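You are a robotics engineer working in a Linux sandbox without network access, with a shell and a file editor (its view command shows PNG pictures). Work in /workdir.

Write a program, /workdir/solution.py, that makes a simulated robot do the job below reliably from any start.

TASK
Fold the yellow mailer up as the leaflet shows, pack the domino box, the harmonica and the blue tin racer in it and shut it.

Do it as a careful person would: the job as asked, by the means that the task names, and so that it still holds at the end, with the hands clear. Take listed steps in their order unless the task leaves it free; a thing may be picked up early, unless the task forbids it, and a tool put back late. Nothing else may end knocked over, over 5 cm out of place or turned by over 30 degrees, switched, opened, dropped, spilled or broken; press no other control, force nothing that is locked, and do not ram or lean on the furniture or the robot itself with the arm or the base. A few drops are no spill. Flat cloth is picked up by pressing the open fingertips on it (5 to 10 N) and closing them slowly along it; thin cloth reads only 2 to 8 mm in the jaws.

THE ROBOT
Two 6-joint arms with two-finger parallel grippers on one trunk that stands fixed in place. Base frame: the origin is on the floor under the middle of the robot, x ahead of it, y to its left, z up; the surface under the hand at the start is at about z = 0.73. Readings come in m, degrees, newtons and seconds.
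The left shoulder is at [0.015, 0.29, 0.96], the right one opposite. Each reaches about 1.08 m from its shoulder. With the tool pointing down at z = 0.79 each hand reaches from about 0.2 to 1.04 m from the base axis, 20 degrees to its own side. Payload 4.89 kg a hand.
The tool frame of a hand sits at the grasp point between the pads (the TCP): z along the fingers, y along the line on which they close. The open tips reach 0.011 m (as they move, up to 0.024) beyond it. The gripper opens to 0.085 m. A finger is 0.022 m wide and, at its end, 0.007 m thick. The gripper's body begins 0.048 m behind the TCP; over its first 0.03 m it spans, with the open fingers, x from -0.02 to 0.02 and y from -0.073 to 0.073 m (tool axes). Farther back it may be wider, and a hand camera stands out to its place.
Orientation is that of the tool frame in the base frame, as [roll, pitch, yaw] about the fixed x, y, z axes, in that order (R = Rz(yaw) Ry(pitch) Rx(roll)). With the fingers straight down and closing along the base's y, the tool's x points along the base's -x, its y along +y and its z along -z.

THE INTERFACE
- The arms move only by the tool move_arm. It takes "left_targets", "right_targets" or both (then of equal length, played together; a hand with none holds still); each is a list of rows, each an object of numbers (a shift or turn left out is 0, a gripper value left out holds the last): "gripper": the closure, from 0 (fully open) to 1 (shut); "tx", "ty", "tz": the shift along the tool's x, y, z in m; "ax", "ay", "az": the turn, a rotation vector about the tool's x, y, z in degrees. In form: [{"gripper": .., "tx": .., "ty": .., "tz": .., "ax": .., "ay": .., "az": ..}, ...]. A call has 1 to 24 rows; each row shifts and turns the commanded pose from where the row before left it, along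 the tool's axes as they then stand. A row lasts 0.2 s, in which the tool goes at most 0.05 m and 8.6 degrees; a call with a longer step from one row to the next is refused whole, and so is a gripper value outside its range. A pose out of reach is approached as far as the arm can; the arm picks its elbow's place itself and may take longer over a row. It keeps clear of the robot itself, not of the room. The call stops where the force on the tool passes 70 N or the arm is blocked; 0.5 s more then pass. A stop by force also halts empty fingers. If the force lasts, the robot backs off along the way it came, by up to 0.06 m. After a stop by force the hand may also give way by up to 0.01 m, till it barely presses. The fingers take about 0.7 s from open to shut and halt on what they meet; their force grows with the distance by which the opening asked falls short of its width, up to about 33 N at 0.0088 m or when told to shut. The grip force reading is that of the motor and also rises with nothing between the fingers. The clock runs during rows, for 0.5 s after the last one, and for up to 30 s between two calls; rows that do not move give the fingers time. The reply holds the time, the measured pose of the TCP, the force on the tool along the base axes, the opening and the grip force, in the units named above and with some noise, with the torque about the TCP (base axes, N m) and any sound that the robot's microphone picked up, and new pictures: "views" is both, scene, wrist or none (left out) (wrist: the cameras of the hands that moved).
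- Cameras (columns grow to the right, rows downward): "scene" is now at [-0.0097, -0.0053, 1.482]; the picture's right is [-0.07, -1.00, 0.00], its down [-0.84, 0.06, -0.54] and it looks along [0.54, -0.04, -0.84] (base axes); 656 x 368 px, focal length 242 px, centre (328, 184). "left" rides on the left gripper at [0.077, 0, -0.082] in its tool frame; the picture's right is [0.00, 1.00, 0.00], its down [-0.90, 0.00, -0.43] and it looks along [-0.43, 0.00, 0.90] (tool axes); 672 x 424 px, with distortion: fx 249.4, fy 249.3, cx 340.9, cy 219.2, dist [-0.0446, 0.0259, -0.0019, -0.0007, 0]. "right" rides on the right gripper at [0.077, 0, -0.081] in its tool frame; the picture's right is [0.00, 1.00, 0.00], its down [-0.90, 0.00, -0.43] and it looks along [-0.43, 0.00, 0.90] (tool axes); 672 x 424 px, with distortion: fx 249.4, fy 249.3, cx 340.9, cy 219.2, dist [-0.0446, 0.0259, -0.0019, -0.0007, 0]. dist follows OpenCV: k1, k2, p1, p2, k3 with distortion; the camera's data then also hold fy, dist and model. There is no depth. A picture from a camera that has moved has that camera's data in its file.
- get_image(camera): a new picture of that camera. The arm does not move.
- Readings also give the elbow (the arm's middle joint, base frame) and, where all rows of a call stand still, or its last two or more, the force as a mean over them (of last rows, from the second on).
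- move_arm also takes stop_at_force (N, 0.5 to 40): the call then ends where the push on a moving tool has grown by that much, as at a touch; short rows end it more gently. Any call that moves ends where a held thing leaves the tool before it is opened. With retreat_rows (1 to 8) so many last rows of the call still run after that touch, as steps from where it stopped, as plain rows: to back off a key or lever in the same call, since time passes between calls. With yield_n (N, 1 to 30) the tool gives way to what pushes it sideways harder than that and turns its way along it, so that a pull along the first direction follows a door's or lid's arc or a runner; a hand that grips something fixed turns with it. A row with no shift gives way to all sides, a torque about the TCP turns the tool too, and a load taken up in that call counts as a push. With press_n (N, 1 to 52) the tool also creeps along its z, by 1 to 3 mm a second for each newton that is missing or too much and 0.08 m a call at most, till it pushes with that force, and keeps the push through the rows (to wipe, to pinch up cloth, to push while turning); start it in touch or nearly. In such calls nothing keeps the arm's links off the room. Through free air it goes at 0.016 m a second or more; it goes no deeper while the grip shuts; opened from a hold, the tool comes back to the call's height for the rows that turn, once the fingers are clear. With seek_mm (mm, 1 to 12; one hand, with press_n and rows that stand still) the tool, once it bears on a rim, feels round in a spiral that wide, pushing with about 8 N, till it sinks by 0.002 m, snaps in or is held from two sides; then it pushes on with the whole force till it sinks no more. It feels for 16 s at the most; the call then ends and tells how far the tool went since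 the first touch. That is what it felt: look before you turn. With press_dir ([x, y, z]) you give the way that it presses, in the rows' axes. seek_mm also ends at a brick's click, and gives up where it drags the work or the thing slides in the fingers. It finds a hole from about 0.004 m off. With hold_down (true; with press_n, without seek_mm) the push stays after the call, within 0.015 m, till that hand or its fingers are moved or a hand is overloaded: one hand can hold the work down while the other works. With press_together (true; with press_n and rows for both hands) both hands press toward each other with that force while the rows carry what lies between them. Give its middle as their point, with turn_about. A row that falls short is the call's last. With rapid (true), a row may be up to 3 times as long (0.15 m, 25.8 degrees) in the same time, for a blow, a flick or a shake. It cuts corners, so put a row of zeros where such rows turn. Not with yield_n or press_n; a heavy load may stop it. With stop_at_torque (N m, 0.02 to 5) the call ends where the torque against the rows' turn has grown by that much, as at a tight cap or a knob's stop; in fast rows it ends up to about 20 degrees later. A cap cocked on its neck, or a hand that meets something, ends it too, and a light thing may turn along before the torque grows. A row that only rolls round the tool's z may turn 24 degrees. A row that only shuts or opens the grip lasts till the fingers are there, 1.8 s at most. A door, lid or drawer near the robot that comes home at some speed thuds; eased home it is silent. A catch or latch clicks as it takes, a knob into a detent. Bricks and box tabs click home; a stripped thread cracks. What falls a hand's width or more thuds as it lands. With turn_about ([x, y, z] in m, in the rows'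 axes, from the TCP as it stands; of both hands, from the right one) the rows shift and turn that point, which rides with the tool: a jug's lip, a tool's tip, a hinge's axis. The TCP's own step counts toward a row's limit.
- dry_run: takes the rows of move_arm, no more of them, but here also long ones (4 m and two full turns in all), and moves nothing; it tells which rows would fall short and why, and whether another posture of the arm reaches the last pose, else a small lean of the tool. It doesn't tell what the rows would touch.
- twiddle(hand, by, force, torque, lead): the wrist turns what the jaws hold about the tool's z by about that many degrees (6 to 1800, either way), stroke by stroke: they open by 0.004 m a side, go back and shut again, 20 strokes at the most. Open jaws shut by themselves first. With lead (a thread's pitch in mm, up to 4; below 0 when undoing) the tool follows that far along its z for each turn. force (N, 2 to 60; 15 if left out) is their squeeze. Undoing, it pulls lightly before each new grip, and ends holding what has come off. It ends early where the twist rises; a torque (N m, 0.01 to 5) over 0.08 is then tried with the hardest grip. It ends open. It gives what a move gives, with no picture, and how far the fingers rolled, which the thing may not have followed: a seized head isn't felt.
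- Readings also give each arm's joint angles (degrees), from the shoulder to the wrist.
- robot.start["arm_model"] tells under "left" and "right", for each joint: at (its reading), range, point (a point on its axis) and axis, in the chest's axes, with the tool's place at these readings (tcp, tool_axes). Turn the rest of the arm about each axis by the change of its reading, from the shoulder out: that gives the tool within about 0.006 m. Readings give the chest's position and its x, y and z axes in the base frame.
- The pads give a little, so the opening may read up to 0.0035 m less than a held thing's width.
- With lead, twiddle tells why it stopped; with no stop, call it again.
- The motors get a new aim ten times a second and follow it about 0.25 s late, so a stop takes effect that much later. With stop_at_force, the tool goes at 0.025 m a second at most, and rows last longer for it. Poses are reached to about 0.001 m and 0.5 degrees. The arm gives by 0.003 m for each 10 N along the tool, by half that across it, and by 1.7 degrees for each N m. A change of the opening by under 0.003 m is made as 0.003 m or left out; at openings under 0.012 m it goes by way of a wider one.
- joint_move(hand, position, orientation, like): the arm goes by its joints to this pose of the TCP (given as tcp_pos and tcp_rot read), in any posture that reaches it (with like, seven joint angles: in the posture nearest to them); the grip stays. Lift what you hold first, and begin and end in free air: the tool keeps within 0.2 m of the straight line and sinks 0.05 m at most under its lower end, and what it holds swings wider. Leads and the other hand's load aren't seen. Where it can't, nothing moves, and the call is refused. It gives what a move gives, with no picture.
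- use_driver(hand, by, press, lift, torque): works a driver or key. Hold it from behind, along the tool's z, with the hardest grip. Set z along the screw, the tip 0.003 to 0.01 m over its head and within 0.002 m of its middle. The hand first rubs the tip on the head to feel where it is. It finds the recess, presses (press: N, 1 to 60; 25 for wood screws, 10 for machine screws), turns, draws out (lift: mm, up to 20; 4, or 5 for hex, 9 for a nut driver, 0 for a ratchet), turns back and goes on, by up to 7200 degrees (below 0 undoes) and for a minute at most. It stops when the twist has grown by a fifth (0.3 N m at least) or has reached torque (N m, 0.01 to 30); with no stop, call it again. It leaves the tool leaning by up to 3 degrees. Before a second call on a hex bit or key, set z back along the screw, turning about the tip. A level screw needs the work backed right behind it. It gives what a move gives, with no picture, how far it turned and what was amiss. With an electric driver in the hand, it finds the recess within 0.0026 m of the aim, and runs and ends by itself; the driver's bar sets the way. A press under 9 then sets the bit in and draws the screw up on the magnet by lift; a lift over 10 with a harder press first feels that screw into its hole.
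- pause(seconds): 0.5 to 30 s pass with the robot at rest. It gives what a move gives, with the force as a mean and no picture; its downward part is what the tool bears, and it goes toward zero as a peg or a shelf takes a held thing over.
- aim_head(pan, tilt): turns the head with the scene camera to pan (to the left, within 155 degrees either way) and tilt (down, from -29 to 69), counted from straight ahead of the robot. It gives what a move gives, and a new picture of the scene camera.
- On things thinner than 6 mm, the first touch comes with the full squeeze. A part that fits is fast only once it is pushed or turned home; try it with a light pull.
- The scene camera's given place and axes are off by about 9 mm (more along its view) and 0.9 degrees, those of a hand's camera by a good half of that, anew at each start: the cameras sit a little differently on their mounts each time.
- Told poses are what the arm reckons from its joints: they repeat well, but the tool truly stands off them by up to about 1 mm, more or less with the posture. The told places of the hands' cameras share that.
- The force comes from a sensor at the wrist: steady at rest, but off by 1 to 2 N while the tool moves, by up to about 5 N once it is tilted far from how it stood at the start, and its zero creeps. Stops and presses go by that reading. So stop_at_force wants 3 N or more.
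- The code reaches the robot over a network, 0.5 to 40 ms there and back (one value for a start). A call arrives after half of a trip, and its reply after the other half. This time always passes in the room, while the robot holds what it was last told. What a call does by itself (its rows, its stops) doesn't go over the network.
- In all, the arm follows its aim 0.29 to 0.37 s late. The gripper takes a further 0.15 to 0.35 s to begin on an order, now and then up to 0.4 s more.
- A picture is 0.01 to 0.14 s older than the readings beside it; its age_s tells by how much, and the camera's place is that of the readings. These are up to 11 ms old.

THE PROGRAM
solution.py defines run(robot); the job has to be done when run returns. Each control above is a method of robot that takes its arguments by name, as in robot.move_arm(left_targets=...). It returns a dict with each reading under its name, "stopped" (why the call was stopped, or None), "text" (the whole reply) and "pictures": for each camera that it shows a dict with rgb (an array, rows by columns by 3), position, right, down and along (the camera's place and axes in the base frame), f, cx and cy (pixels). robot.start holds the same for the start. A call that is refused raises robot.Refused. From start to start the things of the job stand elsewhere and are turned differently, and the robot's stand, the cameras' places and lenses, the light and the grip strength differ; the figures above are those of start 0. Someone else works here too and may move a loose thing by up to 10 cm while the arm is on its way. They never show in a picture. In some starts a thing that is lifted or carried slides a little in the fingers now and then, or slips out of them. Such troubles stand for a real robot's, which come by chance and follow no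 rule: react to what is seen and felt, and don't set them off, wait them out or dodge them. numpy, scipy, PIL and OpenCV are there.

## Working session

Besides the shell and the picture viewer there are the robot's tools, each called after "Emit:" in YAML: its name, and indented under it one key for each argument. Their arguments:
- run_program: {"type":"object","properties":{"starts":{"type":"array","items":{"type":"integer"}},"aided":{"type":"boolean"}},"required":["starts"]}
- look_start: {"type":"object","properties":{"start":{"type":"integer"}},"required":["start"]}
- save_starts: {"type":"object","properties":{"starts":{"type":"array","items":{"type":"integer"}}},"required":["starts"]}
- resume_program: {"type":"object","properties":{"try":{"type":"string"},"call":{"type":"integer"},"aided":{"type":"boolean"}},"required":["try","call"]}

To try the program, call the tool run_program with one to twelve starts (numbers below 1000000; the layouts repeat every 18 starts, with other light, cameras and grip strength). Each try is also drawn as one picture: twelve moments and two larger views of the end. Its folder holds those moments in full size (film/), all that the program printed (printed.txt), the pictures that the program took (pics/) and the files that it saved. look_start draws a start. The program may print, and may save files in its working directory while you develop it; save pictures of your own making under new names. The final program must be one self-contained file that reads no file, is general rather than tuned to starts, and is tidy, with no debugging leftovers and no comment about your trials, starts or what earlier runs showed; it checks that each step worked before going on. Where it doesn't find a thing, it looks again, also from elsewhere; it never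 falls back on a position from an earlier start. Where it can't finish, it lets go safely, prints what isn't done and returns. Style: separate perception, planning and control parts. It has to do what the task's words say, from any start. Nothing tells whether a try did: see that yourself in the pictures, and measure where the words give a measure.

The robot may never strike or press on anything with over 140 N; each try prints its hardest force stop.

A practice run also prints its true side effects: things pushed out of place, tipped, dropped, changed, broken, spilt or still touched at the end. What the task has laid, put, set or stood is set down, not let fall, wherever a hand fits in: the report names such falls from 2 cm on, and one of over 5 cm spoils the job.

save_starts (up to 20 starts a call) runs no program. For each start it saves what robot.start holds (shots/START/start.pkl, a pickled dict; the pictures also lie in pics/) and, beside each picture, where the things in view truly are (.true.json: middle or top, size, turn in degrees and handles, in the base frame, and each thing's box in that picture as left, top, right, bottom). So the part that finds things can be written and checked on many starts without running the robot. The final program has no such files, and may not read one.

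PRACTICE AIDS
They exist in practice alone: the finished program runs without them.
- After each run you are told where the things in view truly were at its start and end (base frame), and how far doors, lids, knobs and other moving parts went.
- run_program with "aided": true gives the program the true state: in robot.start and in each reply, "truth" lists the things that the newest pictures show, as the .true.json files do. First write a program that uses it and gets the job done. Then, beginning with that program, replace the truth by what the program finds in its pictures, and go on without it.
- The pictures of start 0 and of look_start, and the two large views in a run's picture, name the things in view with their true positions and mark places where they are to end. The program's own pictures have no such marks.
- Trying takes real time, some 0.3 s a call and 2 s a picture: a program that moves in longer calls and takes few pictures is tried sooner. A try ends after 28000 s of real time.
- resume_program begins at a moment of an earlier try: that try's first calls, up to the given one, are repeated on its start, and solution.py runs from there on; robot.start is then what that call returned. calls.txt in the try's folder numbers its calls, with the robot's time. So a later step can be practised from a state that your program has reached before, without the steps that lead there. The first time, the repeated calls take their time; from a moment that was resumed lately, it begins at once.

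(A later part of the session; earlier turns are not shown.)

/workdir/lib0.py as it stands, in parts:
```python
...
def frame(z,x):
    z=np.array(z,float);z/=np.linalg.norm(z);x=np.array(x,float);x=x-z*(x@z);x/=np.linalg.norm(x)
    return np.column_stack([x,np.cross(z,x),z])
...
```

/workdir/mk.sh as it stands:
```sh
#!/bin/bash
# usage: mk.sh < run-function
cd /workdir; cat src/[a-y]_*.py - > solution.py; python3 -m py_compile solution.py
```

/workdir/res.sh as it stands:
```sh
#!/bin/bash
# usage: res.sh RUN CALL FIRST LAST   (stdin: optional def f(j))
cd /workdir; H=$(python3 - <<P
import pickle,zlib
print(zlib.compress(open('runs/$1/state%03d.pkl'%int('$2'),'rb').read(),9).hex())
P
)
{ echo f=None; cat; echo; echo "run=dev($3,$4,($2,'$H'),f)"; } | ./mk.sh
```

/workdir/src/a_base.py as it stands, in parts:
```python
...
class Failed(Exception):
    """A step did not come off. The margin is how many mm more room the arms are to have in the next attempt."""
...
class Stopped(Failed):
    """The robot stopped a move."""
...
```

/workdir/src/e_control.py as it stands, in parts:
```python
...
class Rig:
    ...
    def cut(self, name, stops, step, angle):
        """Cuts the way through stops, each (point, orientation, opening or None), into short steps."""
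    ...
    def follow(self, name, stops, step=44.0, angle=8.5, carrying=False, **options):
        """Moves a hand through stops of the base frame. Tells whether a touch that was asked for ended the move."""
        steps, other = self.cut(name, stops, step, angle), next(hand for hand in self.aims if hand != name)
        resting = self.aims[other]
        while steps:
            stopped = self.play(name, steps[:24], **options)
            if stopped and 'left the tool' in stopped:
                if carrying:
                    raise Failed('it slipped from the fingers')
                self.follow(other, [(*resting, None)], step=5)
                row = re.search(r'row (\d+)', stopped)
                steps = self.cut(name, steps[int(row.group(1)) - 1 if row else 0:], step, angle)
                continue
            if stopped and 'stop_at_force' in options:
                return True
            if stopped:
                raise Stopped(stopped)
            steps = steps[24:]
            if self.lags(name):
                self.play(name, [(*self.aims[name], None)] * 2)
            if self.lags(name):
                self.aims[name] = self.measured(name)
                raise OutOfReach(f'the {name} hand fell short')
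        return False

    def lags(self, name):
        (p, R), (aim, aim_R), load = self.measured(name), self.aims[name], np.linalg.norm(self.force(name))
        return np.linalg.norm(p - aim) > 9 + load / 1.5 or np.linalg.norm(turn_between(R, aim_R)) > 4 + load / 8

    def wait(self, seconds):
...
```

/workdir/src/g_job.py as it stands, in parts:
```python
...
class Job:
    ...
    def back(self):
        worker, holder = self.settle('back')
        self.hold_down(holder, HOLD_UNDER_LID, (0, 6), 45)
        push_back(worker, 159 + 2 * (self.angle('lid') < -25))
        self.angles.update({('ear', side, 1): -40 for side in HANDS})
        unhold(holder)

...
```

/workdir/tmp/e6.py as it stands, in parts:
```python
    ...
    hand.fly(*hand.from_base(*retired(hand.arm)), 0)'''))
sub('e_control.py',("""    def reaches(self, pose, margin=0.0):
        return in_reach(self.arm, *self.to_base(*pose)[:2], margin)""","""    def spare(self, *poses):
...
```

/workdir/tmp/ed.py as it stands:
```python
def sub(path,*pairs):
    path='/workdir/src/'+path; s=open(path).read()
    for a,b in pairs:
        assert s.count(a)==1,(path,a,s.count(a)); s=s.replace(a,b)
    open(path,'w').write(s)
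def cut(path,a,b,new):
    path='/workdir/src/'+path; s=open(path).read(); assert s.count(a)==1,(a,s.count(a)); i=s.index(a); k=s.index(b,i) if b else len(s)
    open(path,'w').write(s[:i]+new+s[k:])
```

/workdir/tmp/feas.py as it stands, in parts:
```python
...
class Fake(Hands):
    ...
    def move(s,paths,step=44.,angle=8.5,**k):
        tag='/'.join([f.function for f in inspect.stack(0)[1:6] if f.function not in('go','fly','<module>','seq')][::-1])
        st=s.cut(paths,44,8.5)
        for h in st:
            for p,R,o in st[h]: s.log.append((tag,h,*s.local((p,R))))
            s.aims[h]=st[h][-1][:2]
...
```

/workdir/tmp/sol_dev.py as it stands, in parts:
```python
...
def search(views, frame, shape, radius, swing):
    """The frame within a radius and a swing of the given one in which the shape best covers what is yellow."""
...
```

Emit:
run_program:
  starts: [57,65,28,42]
  aided: true

```text
start 57: the program ran to its end; ended at 514 s after 321 calls; force stops 2, the hardest at 70 N; side effects: none; picture: runs/059_start57/film.png
truly, at the start (base frame, m): yellow mailer middle [0.439, 0.201, 0.731], turned -104.0 degrees; domino box middle [0.551, -0.22, 0.748], turned -64.0 degrees; yellow mailer inside top [0.443, 0.2, 0.733], turned -104.0 degrees; harmonica middle [0.708, -0.153, 0.748], turned -63.0 degrees; blue tin racer middle [0.634, -0.184, 0.748], turned -73.0 degrees; posting board middle [0.616, -0.192, 0.734], turned -67.0 degrees; yellow mailer left back ear middle [0.559, 0.303, 0.731], turned to 0.0 degrees (shut 90.0, open 0.0); yellow mailer left outer wall middle [0.471, 0.333, 0.731], turned to 0.0 degrees (shut 90.0, open 0.0); yellow mailer left wall top middle [0.48, 0.368, 0.731], turned to 0.0 degrees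 (shut 90.0, open 0.0); yellow mailer back wall middle [0.531, 0.179, 0.731], turned to -0.0 degrees (shut 90.0, open 0.0); yellow mailer left lid wing middle [0.648, 0.27, 0.731], turned to 0.0 degrees (shut 90.0, open 0.0); yellow mailer left inner wall middle [0.488, 0.402, 0.731], turned to 0.0 degrees (shut 90.0, open 0.0); yellow mailer lid middle [0.62, 0.157, 0.731], turned to -0.0 degrees (shut 90.0, open 0.0); yellow mailer left front ear middle [0.379, 0.347, 0.731], turned to -0.0 degrees (shut 90.0, open 0.0); yellow mailer front wall middle [0.348, 0.223, 0.731], turned to 0.0 degrees (shut 90.0, open 0.0); yellow mailer right lid wing middle [0.594, 0.044, 0.731], turned to 0.0 degrees (shut 90.0, open 0.0)
truly, at the end (base frame, m): yellow mailer middle [0.485, 0.163, 0.731], turned -100.0 degrees; domino box middle [0.551, -0.22, 0.748], turned -64.0 degrees; yellow mailer inside top [0.489, 0.162, 0.733], turned -100.0 degrees; harmonica middle [0.708, -0.153, 0.748], turned -63.0 degrees; blue tin racer middle [0.634, -0.184, 0.748], turned -73.0 degrees; yellow mailer right wall top middle [0.454, -0.006, 0.731], turned to 0.0 degrees (shut 90.0, open 0.0); yellow mailer right inner wall middle [0.448, -0.041, 0.732], turned to -0.0 degrees (shut 90.0, open 0.0); yellow mailer left wall top middle [0.516, 0.332, 0.732], turned to -0.0 degrees (shut 90.0, open 0.0); yellow mailer left inner wall middle [0.522, 0.367, 0.732], turned to -0.0 degrees (shut 90.0, open 0.0); yellow mailer right outer wall middle [0.461, 0.029, 0.731], turned to -0.0 degrees (shut 90.0, open 0.0); yellow mailer left outer wall middle [0.51, 0.297, 0.732], turned to 0.0 degrees (shut 90.0, open 0.0); yellow mailer right back ear middle [0.554, 0.021, 0.732], turned to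 0.1 degrees (shut 90.0, open 0.0); yellow mailer left back ear middle [0.599, 0.272, 0.732], turned to 0.0 degrees (shut 90.0, open 0.0); yellow mailer left front ear middle [0.417, 0.305, 0.732], turned to 0.0 degrees (shut 90.0, open 0.0); yellow mailer right front ear middle [0.371, 0.054, 0.732], turned to 0.0 degrees (shut 90.0, open 0.0); yellow mailer right lid wing middle [0.649, 0.015, 0.732], turned to 0.0 degrees (shut 90.0, open 0.0)
truly, parts that move: yellow mailer left back ear turns from 90 (shut) to 0 (open) degrees: 0 at the start, 0 to 0 on the way, 0 at the end; yellow mailer left outer wall turns from 90 (shut) to 0 (open) degrees: 0 at the start, 0 to 0.4 on the way, 0 at the end; yellow mailer left wall top turns from 90 (shut) to 0 (open) degrees: 0 at the start, -0.1 to 0 on the way, -0 at the end; yellow mailer back wall turns from 90 (shut) to 0 (open) degrees: -0 at the start, -0 to -0 on the way, 0 at the end; yellow mailer left lid wing turns from 90 (shut) to 0 (open) degrees: 0 at the start, 0 to 0 on the way, 0 at the end; yellow mailer left inner wall turns from 90 (shut) to 0 (open) degrees: 0 at the start, 0 to 0 on the way, -0 at the end; yellow mailer lid turns from 90 (shut) to 0 (open) degrees: -0 at the start, -0 to -0 on the way, -0 at the end; yellow mailer left front ear turns from 90 (shut) to 0 (open) degrees: -0 at the start, -0 to -0 on the way, 0 at the end
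the front wall: a flap would not lift
the front wall: a flap would not lift
the front wall: stopped in row 7 (left hand): the force on the tool passed its limit at 70 N (the readings are from after the stop); the commanded pose is now the measured one
the front wall: a flap would not lift
the front wall: a flap would not lift
Not done: the front wall, lifting the lid, the back wall, the right ears, the left ears, the left side wall, the right side wall, packing the harmonica, packing the racer, packing the domino box, checking the contents, the right wing, the left wing, the tuck flap, shutting the lid

start 65: the program ran to its end; ended at 650 s after 414 calls; force stops 0; side effects: none; picture: runs/059_start65/film.png
truly, at the start (base frame, m): yellow mailer middle [0.428, 0.097, 0.731], turned -99.0 degrees; domino box middle [0.529, -0.254, 0.748], turned -107.0 degrees; yellow mailer inside top [0.432, 0.096, 0.733], turned -99.0 degrees; harmonica middle [0.689, -0.312, 0.748], turned -106.0 degrees; blue tin racer middle [0.614, -0.284, 0.748], turned -116.0 degrees; yellow mailer lid middle [0.613, 0.068, 0.731], turned to -0.0 degrees (shut 90.0, open 0.0); yellow mailer left lid wing middle [0.631, 0.183, 0.731], turned to 0.0 degrees (shut 90.0, open 0.0); yellow mailer back wall middle [0.521, 0.083, 0.731], turned to -0.0 degrees (shut 90.0, open 0.0); yellow mailer tuck flap middle [0.7, 0.055, 0.731], turned to -0.0 degrees (shut 90.0, open 0.0); yellow mailer left back ear middle [0.54, 0.209, 0.731], turned to 0.0 degrees (shut 90.0, open 0.0); yellow mailer right lid wing middle [0.596, -0.047, 0.731], turned to 0.0 degrees (shut 90.0, open 0.0); yellow mailer right back ear middle [0.501, -0.043, 0.731], turned to 0.0 degrees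 (shut 90.0, open 0.0); posting board middle [0.595, -0.278, 0.734], turned -110.0 degrees; yellow mailer left outer wall middle [0.449, 0.231, 0.731], turned to 0.0 degrees (shut 90.0, open 0.0); yellow mailer left wall top middle [0.455, 0.267, 0.731], turned to 0.0 degrees (shut 90.0, open 0.0); yellow mailer left inner wall middle [0.46, 0.302, 0.731], turned to 0.0 degrees (shut 90.0, open 0.0)
truly, at the end (base frame, m): yellow mailer middle [0.393, 0.139, 0.732], turned -89.0 degrees; domino box middle [0.529, -0.254, 0.748], turned -107.0 degrees; yellow mailer inside top [0.397, 0.139, 0.733], turned -89.0 degrees; harmonica middle [0.689, -0.312, 0.748], turned -106.0 degrees; blue tin racer middle [0.614, -0.284, 0.748], turned -116.0 degrees; yellow mailer left back ear middle [0.483, 0.269, 0.732], turned to 0.1 degrees (shut 90.0, open 0.0); yellow mailer right back ear middle [0.488, 0.014, 0.732], turned to 0.2 degrees (shut 90.0, open 0.0); yellow mailer left wall top middle [0.389, 0.311, 0.732], turned to 0.0 degrees (shut 90.0, open 0.0); yellow mailer right wall top middle [0.397, -0.033, 0.732], turned to -0.0 degrees (shut 90.0, open 0.0); yellow mailer left inner wall middle [0.388, 0.346, 0.732], turned to -0.0 degrees (shut 90.0, open 0.0); yellow mailer right inner wall middle [0.398, -0.068, 0.732], turned to -0.0 degrees (shut 90.0, open 0.0); yellow mailer left outer wall middle [0.39, 0.275, 0.732], turned to 0.0 degrees (shut 90.0, open 0.0); yellow mailer right outer wall middle [0.396, 0.003, 0.732], turned to 0.0 degrees (shut 90.0, open 0.0); yellow mailer right front ear middle [0.319, 0.015, 0.763], turned to -33.7 degrees (shut 90.0, open 0.0); yellow mailer left front ear middle [0.314, 0.26, 0.763], turned to -33.7 degrees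 (shut 90.0, open 0.0); yellow mailer left lid wing middle [0.578, 0.259, 0.732], turned to 0.3 degrees (shut 90.0, open 0.0)
truly, parts that move: yellow mailer lid turns from 90 (shut) to 0 (open) degrees: -0 at the start, -0 to 0.1 on the way, 0 at the end; yellow mailer left lid wing turns from 90 (shut) to 0 (open) degrees: 0 at the start, 0 to 0.3 on the way, 0.3 at the end; yellow mailer back wall turns from 90 (shut) to 0 (open) degrees: -0 at the start, -0.1 to 0.1 on the way, -0 at the end; yellow mailer tuck flap turns from 90 (shut) to 0 (open) degrees: -0 at the start, -0 to 5.5 on the way, 1 at the end; yellow mailer left back ear turns from 90 (shut) to 0 (open) degrees: 0 at the start, 0 to 0.1 on the way, 0.1 at the end; yellow mailer right lid wing turns from 90 (shut) to 0 (open) degrees: 0 at the start, 0 to 0.4 on the way, 0.4 at the end; yellow mailer right back ear turns from 90 (shut) to 0 (open) degrees: 0 at the start, 0 to 0.3 on the way, 0.2 at the end; yellow mailer left outer wall turns from 90 (shut) to 0 (open) degrees: 0 at the start, 0 to 0.1 on the way, 0 at the end
lifting the lid: a flap would not lift
lifting the lid: a flap would not lift
lifting the lid: a flap would not lift
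lifting the lid: a flap would not lift
lifting the lid: a flap would not lift
lifting the lid: a flap would not lift
Not done: lifting the lid, the back wall, the right ears, the left ears, the left side wall, the right side wall, packing the harmonica, packing the racer, packing the domino box, checking the contents, the right wing, the left wing, the tuck flap, shutting the lid

start 28: the program ran to its end; ended at 588 s after 383 calls; force stops 1, the hardest at 70 N; side effects: none; picture: runs/059_start28/film.png
truly, at the start (base frame, m): yellow mailer middle [0.393, 0.2, 0.731], turned -102.0 degrees; domino box middle [0.54, -0.156, 0.748], turned -90.0 degrees; yellow mailer inside top [0.397, 0.199, 0.733], turned -102.0 degrees; harmonica middle [0.709, -0.164, 0.748], turned -89.0 degrees; blue tin racer middle [0.63, -0.16, 0.748], turned -99.0 degrees; yellow mailer left lid wing middle [0.599, 0.276, 0.731], turned to 0.0 degrees (shut 90.0, open 0.0); yellow mailer lid middle [0.575, 0.162, 0.731], turned to -0.0 degrees (shut 90.0, open 0.0); yellow mailer left back ear middle [0.509, 0.306, 0.731], turned to 0.0 degrees (shut 90.0, open 0.0); yellow mailer back wall middle [0.485, 0.181, 0.731], turned to -0.0 degrees (shut 90.0, open 0.0); yellow mailer tuck flap middle [0.662, 0.144, 0.731], turned to -0.0 degrees (shut 90.0, open 0.0); yellow mailer left outer wall middle [0.42, 0.333, 0.731], turned to 0.0 degrees (shut 90.0, open 0.0); yellow mailer right lid wing middle [0.553, 0.048, 0.731], turned to 0.0 degrees (shut 90.0, open 0.0); yellow mailer left wall top middle [0.427, 0.368, 0.731], turned to 0.0 degrees (shut 90.0, open 0.0); yellow mailer right back ear middle [0.458, 0.056, 0.731], turned to 0.0 degrees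 (shut 90.0, open 0.0); yellow mailer left inner wall middle [0.435, 0.402, 0.731], turned to 0.0 degrees (shut 90.0, open 0.0); posting board middle [0.61, -0.159, 0.734], turned -93.0 degrees
truly, at the end (base frame, m): yellow mailer middle [0.513, 0.223, 0.731], turned -83.0 degrees; domino box middle [0.54, -0.156, 0.748], turned -90.0 degrees; yellow mailer inside top [0.517, 0.223, 0.733], turned -83.0 degrees; harmonica middle [0.709, -0.164, 0.748], turned -89.0 degrees; blue tin racer middle [0.63, -0.16, 0.748], turned -99.0 degrees; yellow mailer left wall top middle [0.493, 0.393, 0.732], turned to 0.0 degrees (shut 90.0, open 0.0); yellow mailer left inner wall middle [0.489, 0.428, 0.732], turned to -0.0 degrees (shut 90.0, open 0.0); yellow mailer right wall top middle [0.533, 0.052, 0.732], turned to 0.0 degrees (shut 90.0, open 0.0); yellow mailer right inner wall middle [0.537, 0.017, 0.732], turned to -0.0 degrees (shut 90.0, open 0.0); yellow mailer left outer wall middle [0.497, 0.358, 0.732], turned to 0.0 degrees (shut 90.0, open 0.0); yellow mailer right outer wall middle [0.529, 0.087, 0.732], turned to 0.0 degrees (shut 90.0, open 0.0); yellow mailer left back ear middle [0.59, 0.36, 0.732], turned to 0.3 degrees (shut 90.0, open 0.0); yellow mailer right back ear middle [0.62, 0.107, 0.732], turned to 0.1 degrees (shut 90.0, open 0.0); yellow mailer right front ear middle [0.436, 0.085, 0.732], turned to 0.0 degrees (shut 90.0, open 0.0); yellow mailer left front ear middle [0.406, 0.338, 0.732], turned to 0.0 degrees (shut 90.0, open 0.0); yellow mailer left lid wing middle [0.685, 0.36, 0.732], turned to 0.2 degrees (shut 90.0, open 0.0)
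truly, parts that move: yellow mailer left lid wing turns from 90 (shut) to 0 (open) degrees: 0 at the start, 0 to 0.3 on the way, 0.2 at the end; yellow mailer lid turns from 90 (shut) to 0 (open) degrees: -0 at the start, -0.2 to 0.1 on the way, -0 at the end; yellow mailer left back ear turns from 90 (shut) to 0 (open) degrees: 0 at the start, 0 to 0.3 on the way, 0.3 at the end; yellow mailer back wall turns from 90 (shut) to 0 (open) degrees: -0 at the start, -0 to 0.2 on the way, 0 at the end; yellow mailer tuck flap turns from 90 (shut) to 0 (open) degrees: -0 at the start, -0 to -0 on the way, 0 at the end; yellow mailer left outer wall turns from 90 (shut) to 0 (open) degrees: 0 at the start, 0 to 0.4 on the way, 0 at the end; yellow mailer right lid wing turns from 90 (shut) to 0 (open) degrees: 0 at the start, 0 to 0 on the way, 0 at the end; yellow mailer left wall top turns from 90 (shut) to 0 (open) degrees: 0 at the start, -0.1 to 0 on the way, 0 at the end
the front wall: stopped in row 5 (left hand): the force on the tool passed its limit at 70 N (the readings are from after the stop); the commanded pose is now the measured one
the front wall: a flap would not lift
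the front wall: a flap would not lift
the front wall: a flap would not lift
the front wall: a flap would not lift
the front wall: a flap would not lift
Not done: the front wall, lifting the lid, the back wall, the right ears, the left ears, the left side wall, the right side wall, packing the harmonica, packing the racer, packing the domino box, checking the contents, the right wing, the left wing, the tuck flap, shutting the lid

start 42: the program ran to its end; ended at 476 s after 257 calls; force stops 0; side effects: none; picture: runs/059_start42/film.png
truly, at the start (base frame, m): yellow mailer middle [0.455, 0.099, 0.731], turned -93.0 degrees; domino box middle [0.377, -0.25, 0.748], turned -103.0 degrees; yellow mailer inside top [0.459, 0.099, 0.733], turned -93.0 degrees; harmonica middle [0.541, -0.297, 0.748], turned -102.0 degrees; blue tin racer middle [0.464, -0.275, 0.748], turned -112.0 degrees; yellow mailer lid middle [0.641, 0.09, 0.731], turned to -0.0 degrees (shut 90.0, open 0.0); yellow mailer back wall middle [0.549, 0.094, 0.731], turned to -0.0 degrees (shut 90.0, open 0.0); yellow mailer left lid wing middle [0.648, 0.206, 0.731], turned to 0.0 degrees (shut 90.0, open 0.0); yellow mailer tuck flap middle [0.73, 0.085, 0.731], turned to -0.0 degrees (shut 90.0, open 0.0); posting board middle [0.445, -0.27, 0.734], turned -106.0 degrees; yellow mailer left back ear middle [0.554, 0.222, 0.731], turned to 0.0 degrees (shut 90.0, open 0.0); yellow mailer right lid wing middle [0.636, -0.026, 0.731], turned to 0.0 degrees (shut 90.0, open 0.0); yellow mailer right back ear middle [0.541, -0.033, 0.731], turned to 0.0 degrees (shut 90.0, open 0.0); yellow mailer left outer wall middle [0.462, 0.235, 0.731], turned to 0.0 degrees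 (shut 90.0, open 0.0); mailer leaflet middle [0.918, 0.119, 0.863], turned -105.0 degrees; yellow mailer left wall top middle [0.464, 0.271, 0.731], turned to 0.0 degrees (shut 90.0, open 0.0)
truly, at the end (base frame, m): yellow mailer middle [0.51, 0.119, 0.731], turned -87.0 degrees; domino box middle [0.377, -0.25, 0.748], turned -103.0 degrees; yellow mailer inside top [0.514, 0.119, 0.733], turned -87.0 degrees; harmonica middle [0.541, -0.297, 0.748], turned -102.0 degrees; blue tin racer middle [0.464, -0.275, 0.748], turned -112.0 degrees; yellow mailer left wall top middle [0.502, 0.29, 0.732], turned to 0.0 degrees (shut 90.0, open 0.0); yellow mailer left inner wall middle [0.5, 0.325, 0.732], turned to -0.0 degrees (shut 90.0, open 0.0); yellow mailer right wall top middle [0.519, -0.053, 0.732], turned to -0.0 degrees (shut 90.0, open 0.0); yellow mailer right inner wall middle [0.52, -0.088, 0.732], turned to -0.0 degrees (shut 90.0, open 0.0); yellow mailer left outer wall middle [0.504, 0.254, 0.732], turned to 0.2 degrees (shut 90.0, open 0.0); yellow mailer right outer wall middle [0.517, -0.017, 0.732], turned to 0.3 degrees (shut 90.0, open 0.0); yellow mailer left back ear middle [0.597, 0.25, 0.732], turned to 0.1 degrees (shut 90.0, open 0.0); yellow mailer right back ear middle [0.609, -0.004, 0.732], turned to 0.4 degrees (shut 90.0, open 0.0); yellow mailer right front ear middle [0.424, -0.013, 0.732], turned to 0.2 degrees (shut 90.0, open 0.0); yellow mailer left front ear middle [0.411, 0.241, 0.732], turned to 0.2 degrees (shut 90.0, open 0.0); yellow mailer left lid wing middle [0.692, 0.244, 0.732], turned to 0.2 degrees (shut 90.0, open 0.0)
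truly, parts that move: yellow mailer lid turns from 90 (shut) to 0 (open) degrees: -0 at the start, -0.1 to 0.3 on the way, 0.1 at the end; yellow mailer back wall turns from 90 (shut) to 0 (open) degrees: -0 at the start, -0 to 2.3 on the way, 0 at the end; yellow mailer left lid wing turns from 90 (shut) to 0 (open) degrees: 0 at the start, 0 to 0.2 on the way, 0.2 at the end; yellow mailer tuck flap turns from 90 (shut) to 0 (open) degrees: -0 at the start, -0 to -0 on the way, -0 at the end; yellow mailer left back ear turns from 90 (shut) to 0 (open) degrees: 0 at the start, 0 to 0.1 on the way, 0.1 at the end; yellow mailer right lid wing turns from 90 (shut) to 0 (open) degrees: 0 at the start, 0 to 0.3 on the way, 0.3 at the end; yellow mailer right back ear turns from 90 (shut) to 0 (open) degrees: 0 at the start, 0 to 0.4 on the way, 0.4 at the end; yellow mailer left outer wall turns from 90 (shut) to 0 (open) degrees: 0 at the start, 0 to 0.3 on the way, 0.2 at the end
Not done: the front wall, lifting the lid, the back wall, the right ears, the left ears, the left side wall, the right side wall, packing the harmonica, packing the racer, packing the domino box, checking the contents, the right wing, the left wing, the tuck flap, shutting the lid
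```

```bash
cd /workdir; for r in 42 57 28; do echo $r; grep -E "^#[0-9]+ pry" runs/059_start$r/log.txt | head -12 | cut -c1-110; done; echo 65;  grep -E "^#[0-9]+ pry" runs/059_start65/log.txt | head -22 | cut -c1-110
```

```text
42
#23 pry        50 r [  30.6 -144.2    4. ] e [ 0.6 -0.7  0.1] 0.2 F [-0. -0. -0.] w0.0/21   
#24 pry        51 r [  30.6 -143.7    0. ] e [0. 0. 0.] 0.0 F [ 0. -0.  0.] w0.0/20  stopped in row 5 (right h
#25 pry        53 r [  30.2 -132.4    0.3] e [ 0.2 -1.1  0.1] 0.4 F [ 0. -5.  1.] w0.0/16   
#26 pry        54 r [  30.  -128.5    0.2] e [-0.  -1.2  0. ] 0.4 F [ 0. -5.  1.] w0.0/17   
#27 pry        55 r [  30.2 -124.3    0.1] e [ 0.2 -1.  -0.1] 0.4 F [ 0. -5.  1.] w0.0/16   
#28 pry        56 r [  30.4 -120.1    0.4] e [ 0.4 -0.8  0.2] 0.5 F [-0. -5.  0.] w0.0/16   
#29 pry        57 r [  30.3 -116.2    0.2] e [ 0.3 -0.9  0. ] 0.6 F [ 1. -4.  0.] w0.0/16   
#30 pry        58 r [  29.7 -112.9    0.4] e [-0.3 -1.7  0.2] 0.5 F [ 1. -5.  1.] w0.0/16   
#31 pry        60 r [  29.8 -109.8   15.2] e [-0.2 -2.2 -1.4] 0.6 F [ 1. -7. -2.] w0.0/16   back=2 front=7
#32 pry        62 r [ 29.5 -79.   37.9] e [-0.5  0.2 -0.5] 0.4 F [ 0. -1. -0.] w0.0/21   back=0 front=0
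#33 pry        64 r [ 29.8 -81.1  49.5] e [ 0.3 -0.1 -0.4] 0.4 F [ 0. -0. -1.] w0.0/21   
#53 pry        108 r [  30.3 -145.1    4.3] e [ 0.3 -1.6  0.4] 0.2 F [0. 0. 1.] w0.0/21   
57
#36 pry        70 l [  30.1 -144.3    3.3] e [ 0.1 -0.8 -0.6] 0.2 F [ 0. -0.  0.] w0.0/34   
#37 pry        71 l [  30.  -143.     0.6] e [0. 0. 0.] 0.0 F [0. 0. 1.] w0.0/33  stopped in row 4 (left hand)
#38 pry        73 l [  30.5 -133.3    0.4] e [ 0.5 -2.  -0.4] 0.2 F [-0. -4. -0.] w0.0/34   
#39 pry        74 l [  30.7 -129.3    0.4] e [ 0.7 -2.  -0.4] 0.2 F [-0. -4.  0.] w0.0/34   
#40 pry        75 l [  30.1 -125.1    0.3] e [ 0.1 -1.8 -0.5] 0.2 F [ 0. -4.  1.] w0.0/34   
#41 pry        76 l [  30.3 -120.9    0.6] e [ 0.3 -1.6 -0.2] 0.3 F [ 0. -4.  0.] w0.0/34   
#42 pry        77 l [  30.5 -117.1    0.4] e [ 0.5 -1.8 -0.4] 0.3 F [ 0. -4.  1.] w0.0/34   
#43 pry        78 l [  30.4 -113.1    0.5] e [ 0.4 -1.8 -0.3] 0.3 F [-0. -6.  6.] w0.0/34   
#44 pry        80 l [  30.6 -107.9   16.2] e [ 0.6 -0.2 -1. ] 0.3 F [-0. -0.  0.] w0.0/34   
#45 pry        81 l [  30.5 -143.7    3.3] e [ 0.5 -0.2 -0.6] 0.3 F [ 0. -1. -0.] w0.0/34   
#46 pry        84 l [  30.  -130.     0.7] e [ 0.   0.2 -0.1] 0.3 F [ 0. -1. -0.] w0.0/34   
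#47 pry        85 l [  30.6 -126.5    0.6] e [ 0.6 -0.2 -0.2] 0.3 F [-0. -0. -0.] w0.0/34   
28
#94 pry        162 r [  31.3 -143.9    3.1] e [ 1.3 -0.4 -0.8] 0.4 F [-0.  0.  0.] w0.0/31   
#95 pry        164 r [  30.7 -143.5    0.2] e [0. 0. 0.] 0.0 F [ 0. -0.  0.] w0.0/32  stopped in row 4 (right 
#96 pry        166 r [  29.9 -132.9    0.1] e [-0.1 -1.6 -0.3] 0.5 F [ 0. -5.  1.] w0.0/30   
#97 pry        167 r [  30.2 -128.6    0. ] e [ 0.2 -1.3 -0.4] 0.5 F [-0. -4.  1.] w0.0/30   
#98 pry        168 r [  29.6 -125.     0.1] e [-0.4 -1.7 -0.3] 0.5 F [ 1. -5.  1.] w0.0/30   
#99 pry        169 r [  30.1 -120.4    0.2] e [ 0.1 -1.1 -0.2] 0.5 F [-0. -4.  0.] w0.0/30   
#100 pry        170 r [  29.8 -116.6    0.4] e [-0.2 -1.3  0. ] 0.5 F [ 0. -5.  1.] w0.0/30   
#101 pry        171 r [  30.1 -112.9    0.3] e [ 0.1 -1.6 -0.1] 0.5 F [ 0. -5.  0.] w0.0/30   
#102 pry        173 r [  30.4 -107.3   16.1] e [ 0.4  0.4 -0.7] 0.4 F [ 0. -0. -0.] w0.0/32   
#103 pry        174 r [  30.  -143.1    3.2] e [ 0.   0.4 -0.7] 0.3 F [0. 0. 0.] w0.0/32   
#104 pry        176 r [  30.2 -130.     0.1] e [ 0.2  0.3 -0.3] 0.3 F [-0. -0.  0.] w0.0/32   
#105 pry        177 r [  29.9 -126.4    0.1] e [-0.1 -0.1 -0.3] 0.4 F [-0. -0. -0.] w0.0/32   
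65
#23 pry        49 r [  29.8 -144.1    4.5] e [-0.2 -0.6  0.6] 0.1 F [-0. -1.  0.] w0.0/21   
#24 pry        51 r [  29.8 -142.9   -3.8] e [-0.2  0.6  0.3] 0.1 F [-0.  0. -0.] w0.0/21   
#25 pry        53 r [  30.1 -138.2   -0.8] e [ 0.1 -6.9  0.2] 1.0 F [  1. -18.   3.] w0.0/16   
#26 pry        54 r [  30.2 -138.2   -0.8] e [ 0.2 -8.4  0.2] 1.2 F [ -2. -22.   2.] w0.0/16   
#27 pry        56 r [  30.1 -133.2   23.9] e [ 0.1 -8.8  0.7] 1.4 F [  1. -24.   4.] w0.0/16   front=22
#28 pry        58 r [ 30.  -84.2  55.3] e [ 0.  -1.8 -0.1] 0.1 F [ 1. -4.  1.] w0.0/16   front=81
#29 pry        59 r [ 29.8 -86.3  66.9] e [-0.2 -0.  -0.4] 0.1 F [ 0. -0. -1.] w0.0/21   front=39
#51 pry        104 l [  1.1 321.6   5.5] e [ 1.1  0.6 -0.9] 0.2 F [ 1. -1.  2.] w0.0/14   
#52 pry        106 l [  0.5 322.2   1.1] e [0. 0. 0.] 0.0 F [0. 1. 2.] w0.0/14  stopped in row 4 (left hand): 
#53 pry        108 l [ -0.  311.    1.1] e [-0.   2.2  1.4] 0.4 F [0. 6. 3.] w0.0/16   
#54 pry        109 l [ -0.2 307.4   1.2] e [-0.2  2.6  2.7] 0.5 F [0. 8. 6.] w0.0/16   
#55 pry        110 l [  0.1 304.2   1.4] e [0.1 3.4 4.1] 0.6 F [0. 9. 7.] w0.0/15   
#56 pry        111 l [ -0.  301.2   1.2] e [-0.   4.4  5.1] 0.7 F [ 1. 10.  8.] w0.0/16   
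#57 pry        112 l [  0.3 297.4   1.4] e [0.3 4.6 6.5] 0.8 F [ 0. 11. 11.] w0.0/16   
#58 pry        113 l [  0.2 294.5   1.2] e [0.2 5.4 7.4] 0.9 F [-1. 13. 12.] w0.0/15   
#59 pry        116 l [ -0.2 286.9   7.4] e [-0.2  0.8 -0.6] 0.2 F [ 0.  4. -2.] w0.0/14   flap=3
#60 pry        117 l [ -0.4 320.1   6.7] e [-0.4 -0.9  0.3] 0.3 F [-1. -0. -1.] w0.0/14   flap=1
#61 pry        120 l [ -0.5 307.8   1.2] e [-0.5  0.1  1.8] 0.2 F [-0.  3.  4.] w0.0/14   
#62 pry        121 l [ -0.4 304.5   1. ] e [-0.4  0.8  2.8] 0.2 F [0. 4. 5.] w0.0/14   
#63 pry        122 l [ -0.2 300.8   1.2] e [-0.2  1.   4.2] 0.2 F [0. 5. 7.] w0.0/14   
#64 pry        123 l [ -0.2 298.4   1.3] e [-0.2  2.7  5.5] 0.4 F [ 1.  7. 10.] w0.0/14   
#65 pry        124 l [ -0.1 294.6   1. ] e [-0.1  2.8  6.4] 0.5 F [ 0.  9. 12.] w0.0/14   
```

```bash
cd /workdir/tmp; cat > e1.py <<'E'
from ed import *
sub('e_control.py',('''            if stopped and 'left the tool' in stopped:
                if carrying:
                    raise Failed('it slipped from the fingers')
                self.follow(other, [(*resting, None)], step=5)
                row = re.search(r'row (\\d+)', stopped)
                steps = self.cut(name, steps[int(row.group(1)) - 1 if row else 0:], step, angle)
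                continue
            if stopped and 'stop_at_force' in options:
                return True
            if stopped:
                raise Stopped(stopped)
''','''            if stopped:
                lost = 'left the tool' in stopped
                if lost and carrying:
                    raise Failed('it slipped from the fingers')
                if not lost and 'stop_at_force' not in options:
                    raise Stopped(stopped)
                if np.linalg.norm(self.aims[other][0] - resting[0]) > 3:
                    self.follow(other, [(*resting, None)], step=5)
                if not lost:
                    return True
                row = re.search(r'row (\\d+)', stopped)
                steps = self.cut(name, steps[int(row.group(1)) - 1 if row else 0:], step, angle)
                continue
'''),('''        """Moves a hand through stops of the base frame. Tells whether a touch that was asked for ended the move."""''',
'''        """Moves a hand through stops of the base frame. Tells whether a touch that was asked for ended the move.

        A stop takes the pressure off the other hand too, so that is put back.
        """'''))
E
python3 e1.py; cd ..; ./res.sh 059_start57 15 1 2 </dev/null; grep "step [12] " runs/059_start{57,65,28,42}/log.txt
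```

```text
runs/059_start57/log.txt:== step 1 the front wall #15
runs/059_start65/log.txt:== step 1 the front wall #15
runs/059_start65/log.txt:== step 2 lifting the lid #43
runs/059_start28/log.txt:== step 1 the front wall #15
runs/059_start42/log.txt:== step 1 the front wall #15
```

Emit:
resume_program:
  try: "059_start57"
  call: 15
  aided: true

```text
start 57: the program ran to its end; ended at 206 s after 90 calls; force stops 0; side effects: none; picture: runs/060_start57/film.png
truly, at the start (base frame, m): yellow mailer middle [0.439, 0.201, 0.731], turned -104.0 degrees; domino box middle [0.551, -0.22, 0.748], turned -64.0 degrees; yellow mailer inside top [0.443, 0.2, 0.733], turned -104.0 degrees; harmonica middle [0.708, -0.153, 0.748], turned -63.0 degrees; blue tin racer middle [0.634, -0.184, 0.748], turned -73.0 degrees; posting board middle [0.616, -0.192, 0.734], turned -67.0 degrees; yellow mailer left back ear middle [0.559, 0.303, 0.731], turned to 0.0 degrees (shut 90.0, open 0.0); yellow mailer left outer wall middle [0.471, 0.333, 0.731], turned to 0.0 degrees (shut 90.0, open 0.0); yellow mailer left wall top middle [0.48, 0.368, 0.731], turned to 0.0 degrees (shut 90.0, open 0.0); yellow mailer back wall middle [0.531, 0.179, 0.731], turned to -0.0 degrees (shut 90.0, open 0.0); yellow mailer left lid wing middle [0.648, 0.27, 0.731], turned to 0.0 degrees (shut 90.0, open 0.0); yellow mailer left inner wall middle [0.488, 0.402, 0.731], turned to 0.0 degrees (shut 90.0, open 0.0); yellow mailer lid middle [0.62, 0.157, 0.731], turned to -0.0 degrees (shut 90.0, open 0.0); yellow mailer left front ear middle [0.379, 0.347, 0.731], turned to -0.0 degrees (shut 90.0, open 0.0); yellow mailer front wall middle [0.348, 0.223,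 0.731], turned to 0.0 degrees (shut 90.0, open 0.0); yellow mailer right lid wing middle [0.594, 0.044, 0.731], turned to 0.0 degrees (shut 90.0, open 0.0)
truly, at the end (base frame, m): yellow mailer middle [0.454, 0.188, 0.732], turned -103.0 degrees; domino box middle [0.551, -0.22, 0.748], turned -64.0 degrees; yellow mailer inside top [0.458, 0.187, 0.733], turned -103.0 degrees; harmonica middle [0.708, -0.153, 0.748], turned -63.0 degrees; blue tin racer middle [0.634, -0.184, 0.748], turned -73.0 degrees; yellow mailer left lid wing middle [0.583, 0.279, 0.849], turned to 0.4 degrees (shut 90.0, open 0.0); yellow mailer right lid wing middle [0.532, 0.052, 0.849], turned to 0.5 degrees (shut 90.0, open 0.0); yellow mailer left back ear middle [0.553, 0.297, 0.761], turned to 0.4 degrees (shut 90.0, open 0.0); yellow mailer right back ear middle [0.497, 0.048, 0.761], turned to 0.3 degrees (shut 90.0, open 0.0); yellow mailer tuck flap middle [0.585, 0.159, 0.932], turned to 5.5 degrees (shut 90.0, open 0.0); yellow mailer left wall top middle [0.491, 0.356, 0.732], turned to -0.1 degrees (shut 90.0, open 0.0); yellow mailer left inner wall middle [0.499, 0.39, 0.732], turned to -0.0 degrees (shut 90.0, open 0.0); yellow mailer right wall top middle [0.417, 0.02, 0.732], turned to 0.7 degrees (shut 90.0, open 0.0); yellow mailer right inner wall middle [0.409, -0.014, 0.732], turned to 0.0 degrees (shut 90.0, open 0.0); yellow mailer lid middle [0.558, 0.165, 0.848], turned to 1.2 degrees (shut 90.0, open 0.0); yellow mailer left outer wall middle [0.484, 0.321, 0.732], turned to 0.2 degrees (shut 90.0, open 0.0)
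truly, parts that move: yellow mailer left back ear turns from 90 (shut) to 0 (open) degrees: 0 at the start, 0 to 0.4 on the way, 0.4 at the end; yellow mailer left outer wall turns from 90 (shut) to 0 (open) degrees: 0 at the start, 0 to 0.6 on the way, 0.2 at the end; yellow mailer left wall top turns from 90 (shut) to 0 (open) degrees: 0 at the start, -0.1 to 0 on the way, -0.1 at the end; yellow mailer back wall turns from 90 (shut) to 0 (open) degrees: -0 at the start, -0.1 to 127 on the way, 68.6 at the end; yellow mailer left lid wing turns from 90 (shut) to 0 (open) degrees: 0 at the start, 0 to 0.4 on the way, 0.4 at the end; yellow mailer left inner wall turns from 90 (shut) to 0 (open) degrees: 0 at the start, 0 to 0 on the way, -0 at the end; yellow mailer lid turns from 90 (shut) to 0 (open) degrees: -0 at the start, -0 to 6.2 on the way, 1.2 at the end; yellow mailer left front ear turns from 90 (shut) to 0 (open) degrees: -0 at the start, -71.5 to 0.3 on the way, -34.7 at the end
The mailer is folded, packed and shut.
```

```bash
cd /workdir; grep -E "^#[0-9]+ (pry|tow|bear)|^==" runs/060_start57/log.txt | cut -c1-120; echo "run=dev()" | ./mk.sh
```

```text
== step 1 the front wall #15
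#17 tow        38 l [ 0.5 -5.3  1.5] e [ 0.5 -0.8 -0.1] 0.5 F [-0.  0. -1.] w85.2/0   
#18 bear       40 l [ 0.1 -4.7 -5.6] e [ 0.1 -0.2  4.8] 0.3 F [ 1. -5. 15.] w85.5/0 tab 241.6,0.9  
#19 bear       41 l [ 0.1 -4.6 -5.8] e [ 0.1 -0.1  5.9] 0.3 F [ 1. -6. 19.] w85.5/1 tab 241.6,0.9  
#20 tow        43 l [-22.1   7.9  -6.7] e [2.2 0.4 5. ] 1.2 F [ 7. -5. 17.] w86.7/4   
#22 tow        45 l [-24.6   7.1  88.3] e [-0.2 -0.4  0. ] 0.3 F [ 0. -1. -0.] w85.2/0   
== #27 settle at 445,188,-103 moved 21.0 err [-0.5 -0.9] -0.4 bare 1 cpu 0.1 
#31 tow        61 l [ 0.2 -4.6  2. ] e [ 0.2 -0.1  0.5] 0.2 F [ 0.  1. -0.] w84.9/0   
#32 bear       62 l [ 0.1 -4.5 -5.9] e [ 0.1 -0.   4.6] 0.2 F [ 0. -3. 15.] w85.5/3 tab 241.6,2.3  
#33 tow        65 l [-0.2  6.2 -6.9] e [-0.2 -1.3  3.6] 0.2 F [ 1. -6. 12.] w86.7/5   
#35 tow        67 l [ 0.3  7.6 90. ] e [0.3 0.1 0.5] 0.3 F [-0.  1. -1.] w84.9/0   
== #40 settle at 454,185,-103 moved 2.8 err [-1.4 -1.1] 0.6 bare 0 cpu 0.1 
#49 pry        90 l [  30.  -144.8    3.7] e [-0.  -1.3 -0.2] 0.2 F [-1.  0.  0.] w0.0/35   
#51 pry        93 l [  29.2 -143.5    0.6] e [-0.3 -0.3  0.2] 0.0 F [ 1. -0.  0.] w0.0/36   
#52 pry        95 l [  29.9 -137.4    0.6] e [-0.1 -6.1 -0.2] 0.9 F [  1. -15.   3.] w0.0/34   
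#53 pry        96 l [  29.8 -137.4    0.7] e [-0.2 -8.6 -0.1] 1.3 F [  0. -21.   5.] w0.0/34   
#54 pry        97 l [  29.9 -137.3    0.7] e [-0.1 -9.3 -0.1] 1.4 F [ -1. -23.   5.] w0.0/34   
#55 pry        99 l [  29.8 -133.5   22.9] e [ -0.2 -10.7  -1.3] 1.8 F [  1. -25.   3.] w0.0/34   front=20
#56 pry        101 l [ 30.3 -84.6  54.9] e [ 0.3 -2.4 -0.5] 0.4 F [ 1. -3. -1.] w0.0/34   front=81
#57 pry        102 l [ 30.8 -86.8  66.7] e [ 0.5 -0.3 -0.2] 0.4 F [ 0. -0. -1.] w0.0/36   front=39
== #71 front_is_up at 453,186,-103 moved 0.5 err [-1.2 -0.5] 0.6 bare 0 cpu 0.2 front=93/91
== step 2 lifting the lid #71
#79 pry        149 l [ -0.8 320.9   6. ] e [-0.8 -0.1 -0.4] 0.3 F [ 1.  1. -0.] w0.0/35   
#81 pry        153 l [ -0.1 320.6   2.4] e [-0.2 -0.2  0.1] 0.2 F [ 1. -1.  0.] w0.0/36   
#82 pry        154 l [ -0.2 316.1   3.6] e [-0.2  7.3  2.9] 1.6 F [-2. 22.  1.] w0.0/34   
#83 pry        156 l [ -0.2 310.8  26.4] e [-0.2  6.9  3.6] 1.5 F [-1. 20.  4.] w0.0/34   flap=24
#84 pry        159 l [ -0.6 265.5  60.6] e [-0.6  3.1  6.7] 0.6 F [-0.  4. 12.] w0.0/35   flap=82
#85 pry        160 l [ -0.9 267.   72. ] e [-0.4 -0.5 -0.6] 0.4 F [ 0. -1.  0.] w0.0/35   flap=40
== #105 lid_is_lifted at 455,187,-103 moved 0.5 err [-0.6 -0.8] -0.4 bare 0 cpu 0.2 back=70/69 lid=-1/1 flap=3/6
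```

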